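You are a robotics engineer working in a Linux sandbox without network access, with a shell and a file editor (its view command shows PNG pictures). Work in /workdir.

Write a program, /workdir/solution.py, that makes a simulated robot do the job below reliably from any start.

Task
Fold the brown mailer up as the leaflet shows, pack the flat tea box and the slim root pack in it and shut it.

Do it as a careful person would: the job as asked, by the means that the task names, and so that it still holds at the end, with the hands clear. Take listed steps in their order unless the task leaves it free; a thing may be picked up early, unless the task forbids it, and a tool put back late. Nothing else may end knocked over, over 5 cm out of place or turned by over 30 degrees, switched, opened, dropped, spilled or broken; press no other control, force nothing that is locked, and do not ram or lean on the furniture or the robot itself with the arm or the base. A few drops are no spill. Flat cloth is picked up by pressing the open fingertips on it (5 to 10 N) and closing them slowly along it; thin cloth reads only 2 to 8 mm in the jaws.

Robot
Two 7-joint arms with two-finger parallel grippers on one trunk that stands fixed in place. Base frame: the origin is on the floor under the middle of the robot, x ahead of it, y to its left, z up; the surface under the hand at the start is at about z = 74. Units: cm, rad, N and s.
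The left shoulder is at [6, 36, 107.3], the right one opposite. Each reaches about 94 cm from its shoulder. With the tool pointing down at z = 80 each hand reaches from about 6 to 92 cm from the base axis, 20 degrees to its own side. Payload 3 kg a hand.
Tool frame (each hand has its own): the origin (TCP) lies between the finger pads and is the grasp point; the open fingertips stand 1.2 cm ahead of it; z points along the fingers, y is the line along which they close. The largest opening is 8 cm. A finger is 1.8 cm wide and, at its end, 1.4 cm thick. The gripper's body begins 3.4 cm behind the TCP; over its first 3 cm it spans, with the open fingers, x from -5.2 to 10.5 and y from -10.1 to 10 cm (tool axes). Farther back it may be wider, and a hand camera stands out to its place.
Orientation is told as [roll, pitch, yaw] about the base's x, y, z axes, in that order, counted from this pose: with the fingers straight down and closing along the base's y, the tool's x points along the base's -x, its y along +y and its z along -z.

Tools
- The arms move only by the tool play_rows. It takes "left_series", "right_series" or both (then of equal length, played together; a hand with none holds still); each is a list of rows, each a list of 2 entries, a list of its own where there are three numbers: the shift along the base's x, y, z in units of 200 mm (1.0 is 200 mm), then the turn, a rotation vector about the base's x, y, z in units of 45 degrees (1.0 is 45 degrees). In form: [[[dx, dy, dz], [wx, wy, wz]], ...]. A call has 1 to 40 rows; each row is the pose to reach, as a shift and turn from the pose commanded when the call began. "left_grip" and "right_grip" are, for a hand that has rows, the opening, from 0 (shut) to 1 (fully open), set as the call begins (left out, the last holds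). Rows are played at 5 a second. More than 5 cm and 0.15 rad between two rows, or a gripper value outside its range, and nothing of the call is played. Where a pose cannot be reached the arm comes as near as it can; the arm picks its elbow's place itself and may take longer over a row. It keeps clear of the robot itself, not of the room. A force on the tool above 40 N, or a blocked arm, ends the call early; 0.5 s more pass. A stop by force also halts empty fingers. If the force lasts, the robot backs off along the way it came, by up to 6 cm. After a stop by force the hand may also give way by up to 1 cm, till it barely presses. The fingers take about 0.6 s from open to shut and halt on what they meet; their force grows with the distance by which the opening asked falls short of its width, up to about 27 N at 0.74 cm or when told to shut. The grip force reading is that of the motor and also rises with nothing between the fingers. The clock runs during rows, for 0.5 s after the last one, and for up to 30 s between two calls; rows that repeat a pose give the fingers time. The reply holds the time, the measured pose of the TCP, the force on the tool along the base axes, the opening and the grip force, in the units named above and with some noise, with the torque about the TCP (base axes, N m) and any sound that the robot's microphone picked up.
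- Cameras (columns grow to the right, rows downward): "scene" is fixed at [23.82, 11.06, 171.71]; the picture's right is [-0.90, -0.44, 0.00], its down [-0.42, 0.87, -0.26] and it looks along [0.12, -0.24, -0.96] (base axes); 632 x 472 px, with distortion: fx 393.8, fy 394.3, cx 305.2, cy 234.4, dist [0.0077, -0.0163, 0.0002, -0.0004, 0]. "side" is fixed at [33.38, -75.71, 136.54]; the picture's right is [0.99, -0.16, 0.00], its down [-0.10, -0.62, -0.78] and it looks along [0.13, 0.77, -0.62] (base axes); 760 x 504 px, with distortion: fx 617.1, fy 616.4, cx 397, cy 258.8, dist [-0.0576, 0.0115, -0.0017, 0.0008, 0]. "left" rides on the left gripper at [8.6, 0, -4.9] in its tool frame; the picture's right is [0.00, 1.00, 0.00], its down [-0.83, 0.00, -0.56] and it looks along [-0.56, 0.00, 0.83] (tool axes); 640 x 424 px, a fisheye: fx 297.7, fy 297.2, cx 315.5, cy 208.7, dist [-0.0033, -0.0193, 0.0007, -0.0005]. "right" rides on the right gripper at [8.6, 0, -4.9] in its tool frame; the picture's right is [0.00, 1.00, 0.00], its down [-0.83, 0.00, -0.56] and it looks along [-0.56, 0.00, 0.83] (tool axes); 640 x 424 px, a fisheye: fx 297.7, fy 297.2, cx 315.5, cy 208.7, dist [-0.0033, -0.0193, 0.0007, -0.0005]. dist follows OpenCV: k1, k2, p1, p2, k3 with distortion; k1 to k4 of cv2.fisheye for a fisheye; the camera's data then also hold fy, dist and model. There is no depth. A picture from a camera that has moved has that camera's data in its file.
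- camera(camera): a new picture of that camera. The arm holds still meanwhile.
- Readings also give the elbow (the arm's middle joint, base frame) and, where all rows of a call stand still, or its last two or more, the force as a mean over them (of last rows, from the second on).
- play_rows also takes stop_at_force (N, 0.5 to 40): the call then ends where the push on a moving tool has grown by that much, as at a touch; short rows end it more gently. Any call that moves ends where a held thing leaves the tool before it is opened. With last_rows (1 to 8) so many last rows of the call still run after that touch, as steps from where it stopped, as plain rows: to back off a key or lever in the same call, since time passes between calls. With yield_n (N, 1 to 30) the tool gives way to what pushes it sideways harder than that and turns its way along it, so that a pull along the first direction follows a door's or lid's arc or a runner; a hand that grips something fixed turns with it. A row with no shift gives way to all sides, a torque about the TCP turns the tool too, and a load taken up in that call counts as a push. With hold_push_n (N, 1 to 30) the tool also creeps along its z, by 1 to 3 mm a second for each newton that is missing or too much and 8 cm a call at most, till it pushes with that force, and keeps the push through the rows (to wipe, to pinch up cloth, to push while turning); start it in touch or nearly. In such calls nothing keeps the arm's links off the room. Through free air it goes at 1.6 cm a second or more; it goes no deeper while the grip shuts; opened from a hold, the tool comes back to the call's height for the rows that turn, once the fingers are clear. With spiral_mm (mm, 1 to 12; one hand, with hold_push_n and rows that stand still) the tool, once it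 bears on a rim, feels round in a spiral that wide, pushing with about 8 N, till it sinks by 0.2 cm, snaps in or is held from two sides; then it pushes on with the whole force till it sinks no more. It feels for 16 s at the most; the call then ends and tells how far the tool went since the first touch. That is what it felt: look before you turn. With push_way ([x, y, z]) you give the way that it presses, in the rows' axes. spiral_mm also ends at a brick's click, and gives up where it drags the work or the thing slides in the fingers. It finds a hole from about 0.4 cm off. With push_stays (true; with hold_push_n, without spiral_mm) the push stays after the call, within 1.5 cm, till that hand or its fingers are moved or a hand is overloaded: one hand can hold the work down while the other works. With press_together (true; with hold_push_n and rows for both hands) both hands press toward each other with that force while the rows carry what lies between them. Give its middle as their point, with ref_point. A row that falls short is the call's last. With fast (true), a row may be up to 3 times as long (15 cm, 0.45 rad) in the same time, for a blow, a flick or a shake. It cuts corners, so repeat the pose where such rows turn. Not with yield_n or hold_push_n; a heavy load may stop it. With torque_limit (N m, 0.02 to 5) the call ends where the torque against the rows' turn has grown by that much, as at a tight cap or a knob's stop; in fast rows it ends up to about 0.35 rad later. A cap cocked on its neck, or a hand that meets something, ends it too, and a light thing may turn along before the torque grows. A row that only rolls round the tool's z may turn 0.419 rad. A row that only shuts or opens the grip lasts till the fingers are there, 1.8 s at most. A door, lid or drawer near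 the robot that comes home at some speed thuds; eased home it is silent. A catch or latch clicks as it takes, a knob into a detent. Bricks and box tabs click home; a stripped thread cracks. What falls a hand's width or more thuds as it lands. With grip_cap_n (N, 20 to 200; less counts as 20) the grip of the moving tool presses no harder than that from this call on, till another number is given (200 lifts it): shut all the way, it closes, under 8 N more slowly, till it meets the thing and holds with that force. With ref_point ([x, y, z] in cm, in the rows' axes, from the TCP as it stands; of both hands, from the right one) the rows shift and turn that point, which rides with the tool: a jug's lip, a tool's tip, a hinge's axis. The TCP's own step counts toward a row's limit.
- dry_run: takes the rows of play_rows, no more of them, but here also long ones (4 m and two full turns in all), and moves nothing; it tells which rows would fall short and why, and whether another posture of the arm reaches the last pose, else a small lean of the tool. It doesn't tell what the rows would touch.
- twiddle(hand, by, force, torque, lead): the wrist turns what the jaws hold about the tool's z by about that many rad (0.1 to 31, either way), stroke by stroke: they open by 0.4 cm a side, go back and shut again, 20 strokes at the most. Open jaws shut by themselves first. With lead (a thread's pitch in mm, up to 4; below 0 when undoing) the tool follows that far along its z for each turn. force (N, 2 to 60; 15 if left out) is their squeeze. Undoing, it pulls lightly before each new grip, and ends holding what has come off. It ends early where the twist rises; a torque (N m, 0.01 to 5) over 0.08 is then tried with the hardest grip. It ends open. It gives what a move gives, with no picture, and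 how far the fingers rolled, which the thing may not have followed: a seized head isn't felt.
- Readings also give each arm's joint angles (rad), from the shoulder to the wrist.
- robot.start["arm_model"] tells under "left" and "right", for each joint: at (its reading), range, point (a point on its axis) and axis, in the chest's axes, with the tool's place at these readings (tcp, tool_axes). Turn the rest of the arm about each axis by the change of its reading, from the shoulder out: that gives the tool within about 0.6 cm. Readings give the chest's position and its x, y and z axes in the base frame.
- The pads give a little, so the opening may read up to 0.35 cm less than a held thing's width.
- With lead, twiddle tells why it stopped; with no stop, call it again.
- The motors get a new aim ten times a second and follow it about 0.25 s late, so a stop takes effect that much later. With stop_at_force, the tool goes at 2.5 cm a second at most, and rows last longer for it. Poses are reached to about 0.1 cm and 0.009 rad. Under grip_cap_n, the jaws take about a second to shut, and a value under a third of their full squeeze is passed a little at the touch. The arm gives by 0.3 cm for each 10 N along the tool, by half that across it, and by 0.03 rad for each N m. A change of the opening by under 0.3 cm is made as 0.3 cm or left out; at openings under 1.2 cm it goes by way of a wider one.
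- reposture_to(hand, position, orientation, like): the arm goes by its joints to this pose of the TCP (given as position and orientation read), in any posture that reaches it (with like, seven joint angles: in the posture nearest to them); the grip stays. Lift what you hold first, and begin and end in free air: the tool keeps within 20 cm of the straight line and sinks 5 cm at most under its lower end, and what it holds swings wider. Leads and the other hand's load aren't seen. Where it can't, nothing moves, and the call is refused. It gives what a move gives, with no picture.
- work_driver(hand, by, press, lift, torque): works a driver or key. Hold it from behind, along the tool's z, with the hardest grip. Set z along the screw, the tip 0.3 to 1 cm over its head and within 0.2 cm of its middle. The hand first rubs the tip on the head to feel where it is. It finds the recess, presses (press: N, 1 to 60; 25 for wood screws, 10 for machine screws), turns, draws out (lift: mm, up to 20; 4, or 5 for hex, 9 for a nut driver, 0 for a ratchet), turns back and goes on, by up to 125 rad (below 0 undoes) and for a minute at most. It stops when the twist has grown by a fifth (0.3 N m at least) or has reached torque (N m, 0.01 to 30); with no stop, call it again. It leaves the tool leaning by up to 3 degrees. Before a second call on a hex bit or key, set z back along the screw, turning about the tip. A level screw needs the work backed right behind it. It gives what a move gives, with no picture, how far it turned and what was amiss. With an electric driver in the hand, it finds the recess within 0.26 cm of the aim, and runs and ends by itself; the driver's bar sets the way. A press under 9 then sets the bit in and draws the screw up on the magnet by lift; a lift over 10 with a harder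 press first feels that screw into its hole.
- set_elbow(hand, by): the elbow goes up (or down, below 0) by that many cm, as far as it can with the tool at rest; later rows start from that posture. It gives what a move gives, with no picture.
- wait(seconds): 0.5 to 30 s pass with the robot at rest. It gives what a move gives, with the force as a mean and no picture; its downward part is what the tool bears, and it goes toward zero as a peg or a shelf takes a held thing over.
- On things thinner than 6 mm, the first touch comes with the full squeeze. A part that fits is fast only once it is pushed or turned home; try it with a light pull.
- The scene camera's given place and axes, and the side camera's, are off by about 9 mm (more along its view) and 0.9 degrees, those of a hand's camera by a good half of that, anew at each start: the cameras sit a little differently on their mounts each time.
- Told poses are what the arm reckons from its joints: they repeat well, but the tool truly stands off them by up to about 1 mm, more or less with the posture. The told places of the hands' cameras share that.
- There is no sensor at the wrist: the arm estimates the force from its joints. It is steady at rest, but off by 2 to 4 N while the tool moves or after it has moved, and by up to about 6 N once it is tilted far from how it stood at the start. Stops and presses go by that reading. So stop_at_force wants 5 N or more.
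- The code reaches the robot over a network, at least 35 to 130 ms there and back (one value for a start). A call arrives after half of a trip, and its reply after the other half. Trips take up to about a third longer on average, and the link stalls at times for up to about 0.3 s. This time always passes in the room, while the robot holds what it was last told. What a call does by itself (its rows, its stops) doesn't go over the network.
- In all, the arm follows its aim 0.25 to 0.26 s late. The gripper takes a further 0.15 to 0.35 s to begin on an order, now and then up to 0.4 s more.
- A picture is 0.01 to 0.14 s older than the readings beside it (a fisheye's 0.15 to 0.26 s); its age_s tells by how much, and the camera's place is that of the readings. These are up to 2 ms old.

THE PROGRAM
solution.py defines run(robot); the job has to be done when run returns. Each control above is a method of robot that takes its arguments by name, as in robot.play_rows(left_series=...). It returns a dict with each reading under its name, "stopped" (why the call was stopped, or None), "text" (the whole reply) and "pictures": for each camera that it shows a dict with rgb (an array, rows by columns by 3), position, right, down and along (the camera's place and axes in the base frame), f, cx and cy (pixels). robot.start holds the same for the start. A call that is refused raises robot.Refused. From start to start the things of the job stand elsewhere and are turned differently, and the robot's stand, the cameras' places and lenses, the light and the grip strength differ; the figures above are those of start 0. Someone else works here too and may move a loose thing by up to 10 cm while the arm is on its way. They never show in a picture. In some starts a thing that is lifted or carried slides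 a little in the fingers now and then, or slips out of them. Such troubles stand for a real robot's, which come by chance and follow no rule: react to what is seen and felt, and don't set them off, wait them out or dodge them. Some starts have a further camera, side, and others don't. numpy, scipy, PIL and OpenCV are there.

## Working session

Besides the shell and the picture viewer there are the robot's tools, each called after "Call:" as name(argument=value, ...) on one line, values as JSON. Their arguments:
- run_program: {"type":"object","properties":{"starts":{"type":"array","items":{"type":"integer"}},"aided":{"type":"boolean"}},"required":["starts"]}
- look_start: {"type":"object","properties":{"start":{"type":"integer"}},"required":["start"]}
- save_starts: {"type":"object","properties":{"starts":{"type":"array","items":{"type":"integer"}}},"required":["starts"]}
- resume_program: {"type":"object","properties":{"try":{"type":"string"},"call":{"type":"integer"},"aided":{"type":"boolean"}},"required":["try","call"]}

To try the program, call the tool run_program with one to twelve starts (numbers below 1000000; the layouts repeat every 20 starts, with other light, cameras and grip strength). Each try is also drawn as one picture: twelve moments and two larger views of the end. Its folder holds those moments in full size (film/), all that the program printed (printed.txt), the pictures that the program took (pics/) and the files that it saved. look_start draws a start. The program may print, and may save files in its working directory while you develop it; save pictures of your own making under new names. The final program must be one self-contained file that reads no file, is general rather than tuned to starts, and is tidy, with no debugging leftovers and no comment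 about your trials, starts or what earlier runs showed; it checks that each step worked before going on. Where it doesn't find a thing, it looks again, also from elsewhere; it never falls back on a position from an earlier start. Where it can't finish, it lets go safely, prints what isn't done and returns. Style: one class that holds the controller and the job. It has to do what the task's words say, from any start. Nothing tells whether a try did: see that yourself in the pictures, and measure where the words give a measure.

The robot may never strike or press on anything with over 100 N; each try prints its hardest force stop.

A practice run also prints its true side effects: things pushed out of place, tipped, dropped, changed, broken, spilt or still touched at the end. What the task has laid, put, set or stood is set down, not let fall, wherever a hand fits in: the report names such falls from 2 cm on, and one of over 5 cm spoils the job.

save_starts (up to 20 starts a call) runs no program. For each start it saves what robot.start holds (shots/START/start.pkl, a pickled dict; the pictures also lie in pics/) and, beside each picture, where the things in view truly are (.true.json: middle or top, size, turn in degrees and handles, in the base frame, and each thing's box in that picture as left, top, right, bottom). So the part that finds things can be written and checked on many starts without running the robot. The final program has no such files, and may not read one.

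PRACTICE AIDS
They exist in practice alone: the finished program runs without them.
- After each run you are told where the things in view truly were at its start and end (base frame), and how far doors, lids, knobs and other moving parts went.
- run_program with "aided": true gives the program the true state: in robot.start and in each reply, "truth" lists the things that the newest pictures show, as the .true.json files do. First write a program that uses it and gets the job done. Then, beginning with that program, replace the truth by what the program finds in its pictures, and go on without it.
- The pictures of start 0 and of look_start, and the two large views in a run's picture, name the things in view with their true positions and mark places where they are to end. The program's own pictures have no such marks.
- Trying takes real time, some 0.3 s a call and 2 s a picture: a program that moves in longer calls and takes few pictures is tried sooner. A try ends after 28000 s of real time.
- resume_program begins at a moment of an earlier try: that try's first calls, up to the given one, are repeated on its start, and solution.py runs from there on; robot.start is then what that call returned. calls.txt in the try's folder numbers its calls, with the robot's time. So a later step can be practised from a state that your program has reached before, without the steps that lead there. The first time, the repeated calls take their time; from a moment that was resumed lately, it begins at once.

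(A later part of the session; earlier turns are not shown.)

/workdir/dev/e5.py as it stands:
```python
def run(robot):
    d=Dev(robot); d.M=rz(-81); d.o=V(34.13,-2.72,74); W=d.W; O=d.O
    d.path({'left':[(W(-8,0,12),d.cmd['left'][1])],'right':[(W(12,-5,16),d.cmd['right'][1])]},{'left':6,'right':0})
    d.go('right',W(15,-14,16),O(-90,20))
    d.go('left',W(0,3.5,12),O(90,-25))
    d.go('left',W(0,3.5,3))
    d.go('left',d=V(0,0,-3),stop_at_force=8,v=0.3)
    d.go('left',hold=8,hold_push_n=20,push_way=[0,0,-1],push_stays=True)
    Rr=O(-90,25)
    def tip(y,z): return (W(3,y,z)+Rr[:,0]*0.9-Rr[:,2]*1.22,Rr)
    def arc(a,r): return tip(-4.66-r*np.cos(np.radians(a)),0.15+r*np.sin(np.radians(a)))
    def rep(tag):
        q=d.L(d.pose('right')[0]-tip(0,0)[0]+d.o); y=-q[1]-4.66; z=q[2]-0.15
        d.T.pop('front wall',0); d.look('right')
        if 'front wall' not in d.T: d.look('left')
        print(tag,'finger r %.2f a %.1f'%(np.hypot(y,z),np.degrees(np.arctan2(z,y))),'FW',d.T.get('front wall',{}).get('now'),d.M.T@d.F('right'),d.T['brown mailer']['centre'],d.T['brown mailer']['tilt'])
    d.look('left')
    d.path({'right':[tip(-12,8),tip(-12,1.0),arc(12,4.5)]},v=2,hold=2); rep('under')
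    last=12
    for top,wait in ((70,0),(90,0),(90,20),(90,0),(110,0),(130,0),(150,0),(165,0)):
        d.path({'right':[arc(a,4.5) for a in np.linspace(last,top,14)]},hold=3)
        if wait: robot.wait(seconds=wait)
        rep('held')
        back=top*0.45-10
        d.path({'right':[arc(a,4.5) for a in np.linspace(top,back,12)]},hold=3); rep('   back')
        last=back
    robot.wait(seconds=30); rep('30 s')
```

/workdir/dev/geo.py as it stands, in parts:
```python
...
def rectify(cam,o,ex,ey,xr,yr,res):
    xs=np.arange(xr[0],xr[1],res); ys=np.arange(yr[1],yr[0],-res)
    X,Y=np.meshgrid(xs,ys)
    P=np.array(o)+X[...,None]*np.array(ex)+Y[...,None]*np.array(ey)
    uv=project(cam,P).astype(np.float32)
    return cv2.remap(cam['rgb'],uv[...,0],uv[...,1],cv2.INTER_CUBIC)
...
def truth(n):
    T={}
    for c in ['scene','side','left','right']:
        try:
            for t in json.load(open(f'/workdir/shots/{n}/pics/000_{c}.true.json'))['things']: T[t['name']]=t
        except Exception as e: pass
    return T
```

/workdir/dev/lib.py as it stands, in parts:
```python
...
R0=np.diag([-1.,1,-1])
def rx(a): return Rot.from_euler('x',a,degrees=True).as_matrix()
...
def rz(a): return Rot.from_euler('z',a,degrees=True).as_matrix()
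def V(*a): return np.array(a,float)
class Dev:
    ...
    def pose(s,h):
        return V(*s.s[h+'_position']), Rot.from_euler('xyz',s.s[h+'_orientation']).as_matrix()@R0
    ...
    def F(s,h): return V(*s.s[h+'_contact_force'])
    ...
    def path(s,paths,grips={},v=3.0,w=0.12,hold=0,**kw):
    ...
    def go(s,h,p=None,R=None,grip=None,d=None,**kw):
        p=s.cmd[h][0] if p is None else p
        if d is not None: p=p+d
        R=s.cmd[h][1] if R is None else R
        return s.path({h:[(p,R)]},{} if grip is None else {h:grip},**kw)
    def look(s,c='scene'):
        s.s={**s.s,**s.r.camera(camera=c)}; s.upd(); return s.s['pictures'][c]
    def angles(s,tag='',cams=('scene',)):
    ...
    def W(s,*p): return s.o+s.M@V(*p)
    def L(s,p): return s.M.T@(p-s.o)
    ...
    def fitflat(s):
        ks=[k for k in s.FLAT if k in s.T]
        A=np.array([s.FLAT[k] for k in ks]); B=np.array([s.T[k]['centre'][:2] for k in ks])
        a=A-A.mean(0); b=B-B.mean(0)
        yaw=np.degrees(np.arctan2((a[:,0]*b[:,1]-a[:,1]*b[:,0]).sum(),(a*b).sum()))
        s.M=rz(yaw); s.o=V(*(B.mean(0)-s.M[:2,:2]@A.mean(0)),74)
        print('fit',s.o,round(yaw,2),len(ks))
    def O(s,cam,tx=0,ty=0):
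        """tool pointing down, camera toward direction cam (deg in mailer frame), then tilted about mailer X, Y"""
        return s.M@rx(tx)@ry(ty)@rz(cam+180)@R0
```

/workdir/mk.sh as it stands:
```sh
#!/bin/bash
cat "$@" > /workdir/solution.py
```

```bash
cd /workdir && python3 - <<'EOF'
s=open('dev/e5.py').read()
s=s.replace("W(15,-14,16),O(-90,20)","W(12,-9,14),O(-90,10)").replace("d.go('left',W(0,3.5,12),O(90,-25))","d.go('left',W(-3,3,12),O(90,-33))").replace("W(0,3.5,3)","W(-1,1.5,3)").replace("hold_push_n=20","hold_push_n=25").replace("O(-90,25)","O(-90,33)")
s=s.replace("((70,0),(90,0),(90,20),(90,0),(110,0),(130,0),(150,0),(165,0)):","((70,0),(90,0),(90,20),(110,0),(125,0),(150,0),(165,0)):")
s=s.replace("""        d.path({'right':[arc(a,4.5) for a in np.linspace(last,top,14)]},hold=3)
""","""        if top==150:
            d.path({'right':[arc(a,4.5) for a in np.linspace(last,130,14)]}); last=130
            d.go('left',W(-1,4,5)); d.go('left',W(-1,7.5,3)); d.go('left',d=V(0,0,-3),stop_at_force=8,v=0.3)
            d.go('left',hold=8,hold_push_n=25,push_way=[0,0,-1],push_stays=True)
        d.path({'right':[arc(a,4.5) for a in np.linspace(last,top,14)]},hold=3)
""")
open('dev/e5.py','w').write(s)
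EOF
./mk.sh dev/lib.py dev/e5.py
```

```text
(no output)
```

Call:
resume_program(try="012_start16", call=38, aided=true)

```text
start 16: the program ran to its end; ended at 202 s after 45 calls; force stops 1, the hardest at 40 N; side effects: parcel back is still touched; picture: runs/014_start16/film.png
truly, at the start (base frame, cm): brown mailer middle [37.9, -2.7, 74.1], turned -78.0 degrees; flat tea box middle [39.2, -30.9, 74.8], turned -13.0 degrees; brown mailer inside top [38.3, -2.6, 74.3], turned -78.0 degrees; slim root pack middle [39.0, 27.5, 74.8], turned -101.0 degrees; leaflet middle [80.1, -15.9, 87.3], turned -88.0 degrees; brown mailer left lid wing middle [50.5, 9.0, 74.1], turned to 0.0 degrees (shut 90.0, open 0.0); muslin middle [48.9, -44.4, 75.8], its own corners [[57.9, -46.8, 74.5], [54.6, -39.7, 74.1], [41.7, -37.0, 74.1], [44.6, -53.7, 74.1]], 23% lying open; brown mailer tuck flap middle [59.2, 1.9, 74.1], turned to -0.0 degrees (shut 90.0, open 0.0); brown mailer right lid wing middle [54.3, -8.1, 74.1], turned to 0.0 degrees (shut 90.0, open 0.0); brown mailer right inner wall middle [41.5, -19.3, 74.1], turned to -0.0 degrees (shut 90.0, open 0.0); brown mailer right back ear middle [47.1, -10.4, 74.1], turned to 0.0 degrees (shut 90.0, open 0.0); brown mailer lid middle [52.4, 0.4, 74.1], turned to -0.0 degrees (shut 90.0, open 0.0); brown mailer left back ear middle [43.1, 8.1, 74.1], turned to 0.0 degrees (shut 90.0, open 0.0); brown mailer right wall top middle [40.9, -16.3, 74.1], turned to -0.0 degrees (shut 90.0, open 0.0); brown mailer right outer wall middle [40.2, -13.2, 74.1], turned to -0.0 degrees (shut 90.0, open 0.0); brown mailer back wall middle [45.3, -1.1, 74.1], turned to -0.0 degrees (shut 90.0, open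 0.0)
truly, at the end (base frame, cm): brown mailer middle [35.1, -2.8, 74.2], turned -81.0 degrees; flat tea box middle [39.2, -30.9, 74.8], turned -13.0 degrees; brown mailer inside top [35.5, -2.7, 74.3], turned -81.0 degrees; slim root pack middle [39.0, 27.5, 74.8], turned -101.0 degrees; brown mailer back wall middle [42.5, -1.5, 74.1], turned to 0.3 degrees (shut 90.0, open 0.0); brown mailer front wall middle [30.2, -3.6, 77.0], turned to 83.3 degrees (shut 90.0, open 0.0); brown mailer right front ear middle [31.7, -12.9, 76.9], turned to -2.8 degrees (shut 90.0, open 0.0); brown mailer lid middle [49.8, -0.3, 74.2], turned to 0.3 degrees (shut 90.0, open 0.0); brown mailer left back ear middle [40.8, 7.8, 74.2], turned to 1.3 degrees (shut 90.0, open 0.0); brown mailer right back ear middle [43.9, -10.9, 74.2], turned to 0.2 degrees (shut 90.0, open 0.0); brown mailer left lid wing middle [48.3, 8.3, 74.2], turned to 1.2 degrees (shut 90.0, open 0.0); brown mailer left outer wall middle [33.4, 7.8, 74.2], turned to 0.8 degrees (shut 90.0, open 0.0); brown mailer right lid wing middle [51.2, -8.9, 74.2], turned to 0.0 degrees (shut 90.0, open 0.0); brown mailer right outer wall middle [36.9, -13.3, 74.2], turned to 0.1 degrees (shut 90.0, open 0.0); brown mailer left front ear middle [28.4, 5.7, 76.8], turned to -7.0 degrees (shut 90.0, open 0.0); brown mailer left wall top middle [32.8, 10.9, 74.3], turned to -0.0 degrees (shut 90.0, open 0.0)
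truly, parts that move: brown mailer left lid wing turns from 90 (shut) to 0 (open) degrees: 0 at the start, 0 to 1.2 on the way, 1.2 at the end; brown mailer tuck flap turns from 90 (shut) to 0 (open) degrees: -0 at the start, -0 to -0 on the way, -0 at the end; brown mailer right lid wing turns from 90 (shut) to 0 (open) degrees: 0 at the start, 0 to 0 on the way, 0 at the end; brown mailer right inner wall turns from 90 (shut) to 0 (open) degrees: -0 at the start, -0 to -0 on the way, -0 at the end; brown mailer right back ear turns from 90 (shut) to 0 (open) degrees: 0 at the start, 0 to 0.2 on the way, 0.2 at the end; brown mailer lid turns from 90 (shut) to 0 (open) degrees: -0 at the start, -0 to 0.3 on the way, 0.3 at the end; brown mailer left back ear turns from 90 (shut) to 0 (open) degrees: 0 at the start, 0 to 1.4 on the way, 1.3 at the end; brown mailer right wall top turns from 90 (shut) to 0 (open) degrees: -0 at the start, -0 to -0 on the way, -0 at the end
   short left 0.84
under finger r 4.52 a 12.1 FW 26.8 [-0.36 -1.66  1.9 ] [34.1, -2.7, 74.1] 0
held finger r 4.44 a 68.4 FW 69.9 [ 0.47 -4.73  0.7 ] [34.1, -2.7, 74.1] 0
   back finger r 4.45 a 21.0 FW 34.8 [ 0.56 -0.29  1.9 ] [34.2, -2.7, 74.1] 0
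held finger r 4.51 a 89.8 FW 91.1 [ 1.12 -4.43  1.1 ] [34.2, -2.8, 74.1] 0
   back finger r 4.48 a 30.4 FW 46.4 [-0.79 -0.48  2.4 ] [34.2, -2.8, 74.1] 0
held finger r 4.48 a 90.0 FW 90.8 [ 0.88 -3.38  1.9 ] [34.2, -2.8, 74.1] 0
   back finger r 4.47 a 29.8 FW 52.6 [-0.11 -0.69  1.1 ] [34.2, -2.8, 74.1] 0
held finger r 4.44 a 109.2 FW 110.3 [-1.75 -4.68  2.1 ] [34.2, -2.8, 74.1] 0
   back finger r 4.43 a 39.2 FW 58.8 [-0.83 -0.78  2.5 ] [34.2, -2.8, 74.1] 0
held finger r 4.56 a 124.6 FW 125.7 [ 0.96 -0.96  5.1 ] [34.2, -2.8, 74.1] 0
   back finger r 4.48 a 45.7 FW 66.8 [-0.3   0.66  2.5 ] [34.2, -2.8, 74.1] 0
   short left 0.85
held finger r 4.58 a 145.1 FW 144.1 [ 0.77 -5.99 10.6 ] [34.5, -2.7, 74.1] 0
   back finger r 4.48 a 57.5 FW 81.8 [ 0.02 -0.51  1.4 ] [34.5, -2.8, 74.2] 1
   >> 167.8 ['stopped in row 16 (right hand): the force on the tool passed its limit at 40 N (the readings are from after th']
held finger r 4.88 a 146.6 FW 141.5 [-1.33 -0.7   8.  ] [35.0, -2.7, 74.1] 0
   back finger r 4.29 a 63.3 FW 83.3 [ 0.78 -0.83  1.5 ] [35.1, -2.8, 74.2] 0
30 s finger r 4.29 a 63.3 FW 83.3 [ 0.78 -0.83  1.5 ] [35.1, -2.8, 74.2] 0
```

```bash
cd /workdir && head -3 runs/014_start16/calls.txt; tail -3 runs/014_start16/calls.txt; cat > dev/e6.py <<'EOF'
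def run(robot):
    d=Dev(robot); d.M=rz(-81); d.o=V(35.1,-2.77,74); W=d.W; O=d.O
    Rr=O(-90,33)
    def tip(y,z): return (W(1,y,z)+Rr[:,0]*0.9-Rr[:,2]*1.22,Rr)
    def arc(a,r): return tip(-4.66-r*np.cos(np.radians(a)),0.15+r*np.sin(np.radians(a)))
    def rep(tag):
        q=d.L(d.pose('right')[0]-tip(0,0)[0]+d.o); y=-q[1]-4.66; z=q[2]-0.15
        d.T.pop('front wall',0); d.look('right')
        print(tag,'finger r %.2f a %.1f'%(np.hypot(y,z),np.degrees(np.arctan2(z,y))),'FW',d.T.get('front wall',{}).get('now'),d.M.T@d.F('right'),d.T['brown mailer']['centre'],d.T['brown mailer']['tilt'])
    d.go('left',d=V(0,0,3)); d.go('left',W(-1,3.3,3)); d.go('left',d=V(0,0,-3),stop_at_force=8,v=0.3)
    d.go('left',hold=8,hold_push_n=25,push_way=[0,0,-1],push_stays=True)
    last=63
    for top,wait in ((133,1),(133,1),(133,2),(133,4),(138,0),(141,0)):
        d.path({'right':[arc(a,4.5) for a in np.linspace(last,top,14)]},hold=3)
        for i in range(wait): robot.wait(seconds=30)
        rep('held %d'%(wait*30))
        back=70
        d.path({'right':[arc(a,4.5) for a in np.linspace(top,back,12)]},hold=3); rep('   back')
        last=back
    for i in range(4): robot.wait(seconds=30)
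    rep('120 s')
EOF
./mk.sh dev/lib.py dev/e6.py
```

```text
1 3.6 s play_rows
2 5.0 s play_rows
3 7.0 s play_rows
81 171.7 s camera
82 202.3 s wait
83 202.4 s camera
```

Call:
resume_program(try="014_start16", call=81, aided=true)

```text
start 16: the program ran to its end; ended at 593 s after 41 calls; force stops 1, the hardest at 40 N; side effects: parcel is still touched; picture: runs/015_start16/film.png
truly, at the start (base frame, cm): brown mailer middle [37.9, -2.7, 74.1], turned -78.0 degrees; flat tea box middle [39.2, -30.9, 74.8], turned -13.0 degrees; brown mailer inside top [38.3, -2.6, 74.3], turned -78.0 degrees; slim root pack middle [39.0, 27.5, 74.8], turned -101.0 degrees; leaflet middle [80.1, -15.9, 87.3], turned -88.0 degrees; brown mailer left lid wing middle [50.5, 9.0, 74.1], turned to 0.0 degrees (shut 90.0, open 0.0); muslin middle [48.9, -44.4, 75.8], its own corners [[57.9, -46.8, 74.5], [54.6, -39.7, 74.1], [41.7, -37.0, 74.1], [44.6, -53.7, 74.1]], 23% lying open; brown mailer tuck flap middle [59.2, 1.9, 74.1], turned to -0.0 degrees (shut 90.0, open 0.0); brown mailer right lid wing middle [54.3, -8.1, 74.1], turned to 0.0 degrees (shut 90.0, open 0.0); brown mailer right inner wall middle [41.5, -19.3, 74.1], turned to -0.0 degrees (shut 90.0, open 0.0); brown mailer right back ear middle [47.1, -10.4, 74.1], turned to 0.0 degrees (shut 90.0, open 0.0); brown mailer lid middle [52.4, 0.4, 74.1], turned to -0.0 degrees (shut 90.0, open 0.0); brown mailer left back ear middle [43.1, 8.1, 74.1], turned to 0.0 degrees (shut 90.0, open 0.0); brown mailer right wall top middle [40.9, -16.3, 74.1], turned to -0.0 degrees (shut 90.0, open 0.0); brown mailer right outer wall middle [40.2, -13.2, 74.1], turned to -0.0 degrees (shut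 90.0, open 0.0); brown mailer back wall middle [45.3, -1.1, 74.1], turned to -0.0 degrees (shut 90.0, open 0.0)
truly, at the end (base frame, cm): brown mailer middle [35.4, -2.9, 74.1], turned -81.0 degrees; flat tea box middle [39.2, -30.9, 74.8], turned -13.0 degrees; brown mailer inside top [35.8, -2.8, 74.3], turned -81.0 degrees; slim root pack middle [39.0, 27.5, 74.8], turned -101.0 degrees; brown mailer front wall middle [30.5, -3.7, 76.9], turned to 83.3 degrees (shut 90.0, open 0.0); brown mailer back wall middle [42.8, -1.6, 74.1], turned to 0.0 degrees (shut 90.0, open 0.0); brown mailer right front ear middle [32.0, -13.1, 76.8], turned to -2.8 degrees (shut 90.0, open 0.0); brown mailer left back ear middle [41.1, 7.7, 74.2], turned to 1.2 degrees (shut 90.0, open 0.0); brown mailer left outer wall middle [33.7, 7.7, 74.2], turned to 0.6 degrees (shut 90.0, open 0.0); brown mailer left front ear middle [28.7, 5.6, 76.8], turned to -7.1 degrees (shut 90.0, open 0.0); brown mailer right back ear middle [44.2, -11.0, 74.2], turned to 0.2 degrees (shut 90.0, open 0.0); brown mailer lid middle [50.1, -0.4, 74.2], turned to 0.2 degrees (shut 90.0, open 0.0); brown mailer right outer wall middle [37.2, -13.4, 74.2], turned to 0.1 degrees (shut 90.0, open 0.0); brown mailer left wall top middle [33.2, 10.8, 74.2], turned to -0.0 degrees (shut 90.0, open 0.0); brown mailer left lid wing middle [48.6, 8.2, 74.2], turned to 1.1 degrees (shut 90.0, open 0.0); brown mailer right lid wing middle [51.5, -9.1, 74.2], turned to 0.0 degrees (shut 90.0, open 0.0)
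truly, parts that move: brown mailer left lid wing turns from 90 (shut) to 0 (open) degrees: 0 at the start, 0 to 1.2 on the way, 1.1 at the end; brown mailer tuck flap turns from 90 (shut) to 0 (open) degrees: -0 at the start, -0 to -0 on the way, -0 at the end; brown mailer right lid wing turns from 90 (shut) to 0 (open) degrees: 0 at the start, 0 to 0 on the way, 0 at the end; brown mailer right inner wall turns from 90 (shut) to 0 (open) degrees: -0 at the start, -0 to -0 on the way, -0 at the end; brown mailer right back ear turns from 90 (shut) to 0 (open) degrees: 0 at the start, 0 to 0.2 on the way, 0.2 at the end; brown mailer lid turns from 90 (shut) to 0 (open) degrees: -0 at the start, -0 to 0.3 on the way, 0.2 at the end; brown mailer left back ear turns from 90 (shut) to 0 (open) degrees: 0 at the start, 0 to 1.4 on the way, 1.2 at the end; brown mailer right wall top turns from 90 (shut) to 0 (open) degrees: -0 at the start, -0 to -0 on the way, -0 at the end
held 30 finger r 4.52 a 131.7 FW 132.6 [-0.17 -3.01  1.7 ] [35.2, -2.8, 74.1] 0
   back finger r 4.54 a 69.7 FW 83.3 [0.31 0.05 0.4 ] [35.2, -2.8, 74.1] 0
held 30 finger r 4.52 a 131.5 FW 131.9 [-1.38 -3.63  2.8 ] [35.3, -2.8, 74.1] 0
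   back finger r 4.50 a 69.8 FW 83.3 [-0.08 -0.49  0.9 ] [35.3, -2.8, 74.1] 0
held 60 finger r 4.53 a 131.9 FW 131.7 [ 2.34 -1.18  4.4 ] [35.3, -2.9, 74.1] 0
   back finger r 4.49 a 69.6 FW 83.3 [-0.03 -2.12  1.6 ] [35.3, -2.9, 74.1] 0
held 120 finger r 4.50 a 132.1 FW 131.4 [ 1.23 -1.21  4.3 ] [35.4, -2.9, 74.1] 0
   back finger r 4.49 a 69.4 FW 83.3 [0.82 0.68 0.3 ] [35.4, -2.9, 74.1] 0
held 0 finger r 4.51 a 136.9 FW 136.4 [ 0.4 -3.2  3.2] [35.4, -2.9, 74.1] 0
   back finger r 4.51 a 69.6 FW 83.3 [-0.72 -0.7   1.5 ] [35.4, -2.9, 74.1] 0
held 0 finger r 4.55 a 139.3 FW 138.6 [-1.35 -4.04  6.6 ] [35.4, -2.9, 74.1] 0
   back finger r 4.49 a 70.0 FW 83.3 [ 0.48 -0.79  1.5 ] [35.4, -2.9, 74.1] 0
120 s finger r 4.49 a 70.0 FW 83.3 [ 0.48 -0.79  1.5 ] [35.4, -2.9, 74.1] 0
```

```bash
cd /workdir
ls runs/003_start7/pics runs/005_start15/pics 2>&1 | head; cat > dev/edge0.py <<'EOF'
import sys; sys.path.insert(0,'dev')
from geo import *
out={}
for n in range(20):
    s=pickle.load(open(f'shots/{n}/start.pkl','rb')); T=truth(n); m=T['brown mailer']
    im=rectify(s['pictures']['scene'],[0,0,74],[0,1,0],[1,0,0],(-50,50),(10,50),0.25).astype(float)+3
    g=cv2.GaussianBlur(np.log(im[...,1])-0.5*np.log(im[...,0]*im[...,2]),(0,0),1)
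    G=g>0.1
    P=np.array([(-50+j*.25,50-np.nonzero(G[:,j])[0].max()*.25) for j in range(G.shape[1]) if G[:,j].sum()>8])
    best=None; rng=np.random.default_rng(0)
    for i in range(500):
        a,b=P[rng.choice(len(P),2,False)]; k=(b[1]-a[1])/(b[0]-a[0]); 
        if abs(k)>0.3: continue
        inl=abs(P[:,1]-a[1]-k*(P[:,0]-a[0]))<0.3
        if best is None or inl.sum()>best.sum(): best=inl
    k,c=np.polyfit(*P[best].T,1); yaw=-np.degrees(np.arctan(k))
    a=np.radians(yaw); f=lambda p:np.round([np.cos(a)*(p[0]-c)+np.sin(a)*p[1],-np.sin(a)*(p[0]-m['centre'][0])+np.cos(a)*(p[1]-m['centre'][1])])
    print(n,round(c,1),round(yaw,1),'mailer',f(m['centre']),round(m['yaw']+90-yaw),*[(k[:6],f(T[k]['centre']).tolist()) for k in ('flat tea box','slim root pack','muslin','leaflet','folded yellow t-shirt') if k in T])
    out[tuple(m['centre'][:2])]=(round(float(c),1),round(float(yaw),1))
open('dev/edges.py','w').write('EDGES='+repr(out)+'\n')
EOF
python3 dev/edge0.py
```

```text
ls: cannot access 'runs/003_start7/pics': No such file or directory
ls: cannot access 'runs/005_start15/pics': No such file or directory
0 24.7 -3.8 mailer [14.  0.] -16 ('flat t', [21.0, -25.0]) ('slim r', [15.0, 30.0]) ('muslin', [26.0, -39.0])
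1 34.4 6.6 mailer [19.  0.] -3 ('flat t', [5.0, -23.0]) ('slim r', [11.0, 33.0]) ('muslin', [26.0, -34.0])
2 34.7 -3.4 mailer [14.  0.] -48 ('flat t', [12.0, -24.0]) ('slim r', [13.0, 32.0]) ('leafle', [56.0, 15.0])
3 33.0 5.0 mailer [17.  0.] 67 ('flat t', [14.0, -19.0]) ('slim r', [10.0, 31.0]) ('muslin', [26.0, -36.0])
4 26.6 -7.6 mailer [19.  0.] 22 ('flat t', [17.0, -26.0]) ('slim r', [16.0, 26.0]) ('muslin', [27.0, -44.0]) ('leafle', [51.0, -6.0])
5 37.3 -3.3 mailer [16.  0.] -10 ('flat t', [21.0, -28.0]) ('slim r', [17.0, 28.0])
6 22.9 1.9 mailer [17.  0.] 15 ('flat t', [18.0, -29.0]) ('slim r', [9.0, 25.0]) ('muslin', [26.0, -44.0]) ('leafle', [53.0, -5.0])
7 23.3 1.1 mailer [15.  0.] -26 ('flat t', [15.0, -29.0]) ('slim r', [19.0, 29.0]) ('muslin', [27.0, -40.0]) ('leafle', [51.0, -1.0])
8 28.2 -2.9 mailer [19.  0.] -37 ('flat t', [20.0, -30.0]) ('slim r', [11.0, 21.0]) ('muslin', [26.0, -47.0])
9 23.5 -7.0 mailer [14.  0.] -22 ('flat t', [13.0, -29.0]) ('slim r', [8.0, 23.0]) ('muslin', [27.0, -42.0]) ('leafle', [54.0, 5.0]) ('folded', [22.0, 58.0])
10 33.4 -0.3 mailer [15.  0.] 65 ('flat t', [9.0, -25.0]) ('slim r', [19.0, 32.0]) ('muslin', [25.0, -38.0])
11 32.1 -0.5 mailer [15.  0.] 19 ('flat t', [13.0, -24.0]) ('slim r', [13.0, 27.0]) ('muslin', [27.0, -35.0])
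12 36.0 -5.1 mailer [11.  0.] -34 ('flat t', [10.0, -23.0]) ('slim r', [21.0, 27.0]) ('leafle', [52.0, 6.0])
13 27.2 3.2 mailer [18.  0.] 19 ('flat t', [8.0, -26.0]) ('slim r', [15.0, 30.0])
14 23.3 -1.1 mailer [21.  0.] -71 ('flat t', [13.0, -29.0]) ('slim r', [17.0, 30.0]) ('muslin', [29.0, -40.0]) ('leafle', [50.0, 7.0])
15 24.6 0.8 mailer [11.  0.] 19 ('flat t', [9.0, -32.0]) ('slim r', [12.0, 27.0]) ('leafle', [52.0, 4.0]) ('folded', [23.0, 57.0])
16 27.7 -6.5 mailer [10.  0.] 19 ('flat t', [15.0, -28.0]) ('slim r', [8.0, 30.0]) ('muslin', [26.0, -40.0]) ('leafle', [54.0, -8.0])
17 25.1 3.6 mailer [14.  0.] -33 ('flat t', [9.0, -22.0]) ('slim r', [22.0, 31.0]) ('muslin', [28.0, -37.0]) ('leafle', [56.0, 4.0])
18 22.9 -1.1 mailer [19.  0.] -16 ('flat t', [21.0, -29.0]) ('slim r', [9.0, 24.0]) ('muslin', [27.0, -43.0])
19 37.9 -4.1 mailer [18.  0.] 39 ('flat t', [21.0, -22.0]) ('slim r', [14.0, 34.0]) ('muslin', [27.0, -35.0])
```

```bash
cd /workdir && cat > dev/e7.py <<'EOF'
def run(robot):
    d=Dev(robot); d.fitflat(); W=d.W; O=d.O
    key=tuple(d.T['brown mailer']['centre'][:2]); ex,eyaw=EDGES[key]; full=key==(37.9,-2.7)
    Mg=rz(eyaw-90); e0=V(ex,0,74); og=e0+Mg[:,0]*((d.o-e0)@Mg[:,0])+Mg[:,1]*7.3
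    d.path({'left':[(W(-10.7,0,12),O(180))],'right':[(W(25,0,22),O(-90))]},{'left':6.4,'right':0})
    d.go('left',W(-10.7,0,2.2))
    d.go('left',d=V(0,0,-2),stop_at_force=6,v=0.3)
    d.go('left',hold=3,hold_push_n=12)
    z=d.cmd['left'][0][2]-74
    d.o,d.M=og,Mg
    d.go('left',W(-10.7,0,z),O(180),v=0.8,w=0.04,hold_push_n=12)
    d.go('left',d=V(0,0,3)); d.go('left',W(-12,5,18),O(135))
    d.T={}; d.look('left'); d.look('right'); print('goal',og,eyaw-90); d.fitflat()
    d.path({'left':[(W(-3,3,12),O(90,-33)),(W(0,2.3,2.5),O(90,-33))]})
    d.go('left',d=V(0,0,-3),stop_at_force=8,v=0.3)
    d.go('left',hold=6,hold_push_n=25,push_way=[0,0,-1],push_stays=True)
    Rr=O(-90,33)
    def tip(y,z): return (W(2.8,y,z)+Rr[:,0]*0.9-Rr[:,2]*1.22,Rr)
    def tip(y,z): return (W(2.8,y,z)-Rr[:,0]*(-0.9)-Rr[:,2]*1.22,Rr)
    def arc(a,r): return tip(-4.66-r*np.cos(np.radians(a)),0.15+r*np.sin(np.radians(a)))
    def rep(tag):
        q=d.L(d.pose('right')[0]-tip(0,0)[0]+d.o); y=-q[1]-4.66; z=q[2]-0.15
        d.T.pop('front wall',0); d.look('right')
        print(tag,'finger r %.2f a %.1f'%(np.hypot(y,z),np.degrees(np.arctan2(z,y))),'FW',d.T.get('front wall',{}).get('now'),d.M.T@d.F('right'),d.L(V(*d.T['brown mailer']['centre'])),d.T['brown mailer']['tilt'])
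    d.path({'right':[tip(-11.5,8),tip(-11.5,-1.2),tip(-9.8,-1.2)]},v=2)
    rr=lambda a: np.interp(a,[-15,0,25,60],[5.3,5.1,4.9,4.3])
    d.path({'right':[arc(a,rr(a)) for a in np.linspace(-15,90,18)]},hold=3); rep('90')
    d.path({'right':[arc(a,rr(a)) for a in np.linspace(90,140,8)]},hold=3); robot.wait(seconds=5); rep('140')
    d.path({'right':[arc(a,rr(a)) for a in np.linspace(140,50,8)]},hold=3); rep('rest')
    if not full: return
    for b in (60,35,10):
        d.path({'right':[arc(50,8.5),arc(100,8.5)]})
        Rr=O(-90,15)
        def arc2(a,r): p,R=arc(a,r); return p-R[:,0]*1.8,R
        d.path({'right':[arc2(100,8),arc2(95,4.8)]+[arc2(a,4.8) for a in np.linspace(95,b,8)]},hold=3); robot.wait(seconds=5); rep('rev')
        d.path({'right':[arc2(a,4.8) for a in np.linspace(b,95,8)]+[arc2(100,8.5)]},hold=3); rep('rest')
    d.go('right',d=V(0,0,10)); d.go('right',V(45,-22,92),rz(0)@R0)
    d.go('left',d=V(0,0,12)); d.go('left',V(45,12,92),rx(-56)@rz(-90)@R0)
    for yaw,g in ((0,0),(90,4)):
        d.go('right',V(45,-14,92),rz(yaw)@R0,grip=g,hold=4); d.look('left')
        print('pose',d.pose('right'))
    d.go('left',V(45,30,105),R0)
    for a in (45,55,65):
        d.go('right',V(58,-18,84),rx(a)@rz(-90)@R0,grip=0)
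        d.go('right',V(58,-18,73),stop_at_force=5,v=0.4)
        p,Rm=d.pose('right'); print(a,'h',round(p[2]-74,2),'down in tool',-Rm[2],d.s['right_joint angles'])
        d.go('right',d=V(0,0,6))
EOF
./mk.sh dev/lib.py dev/edges.py dev/e7.py
```

```text
(no output)
```

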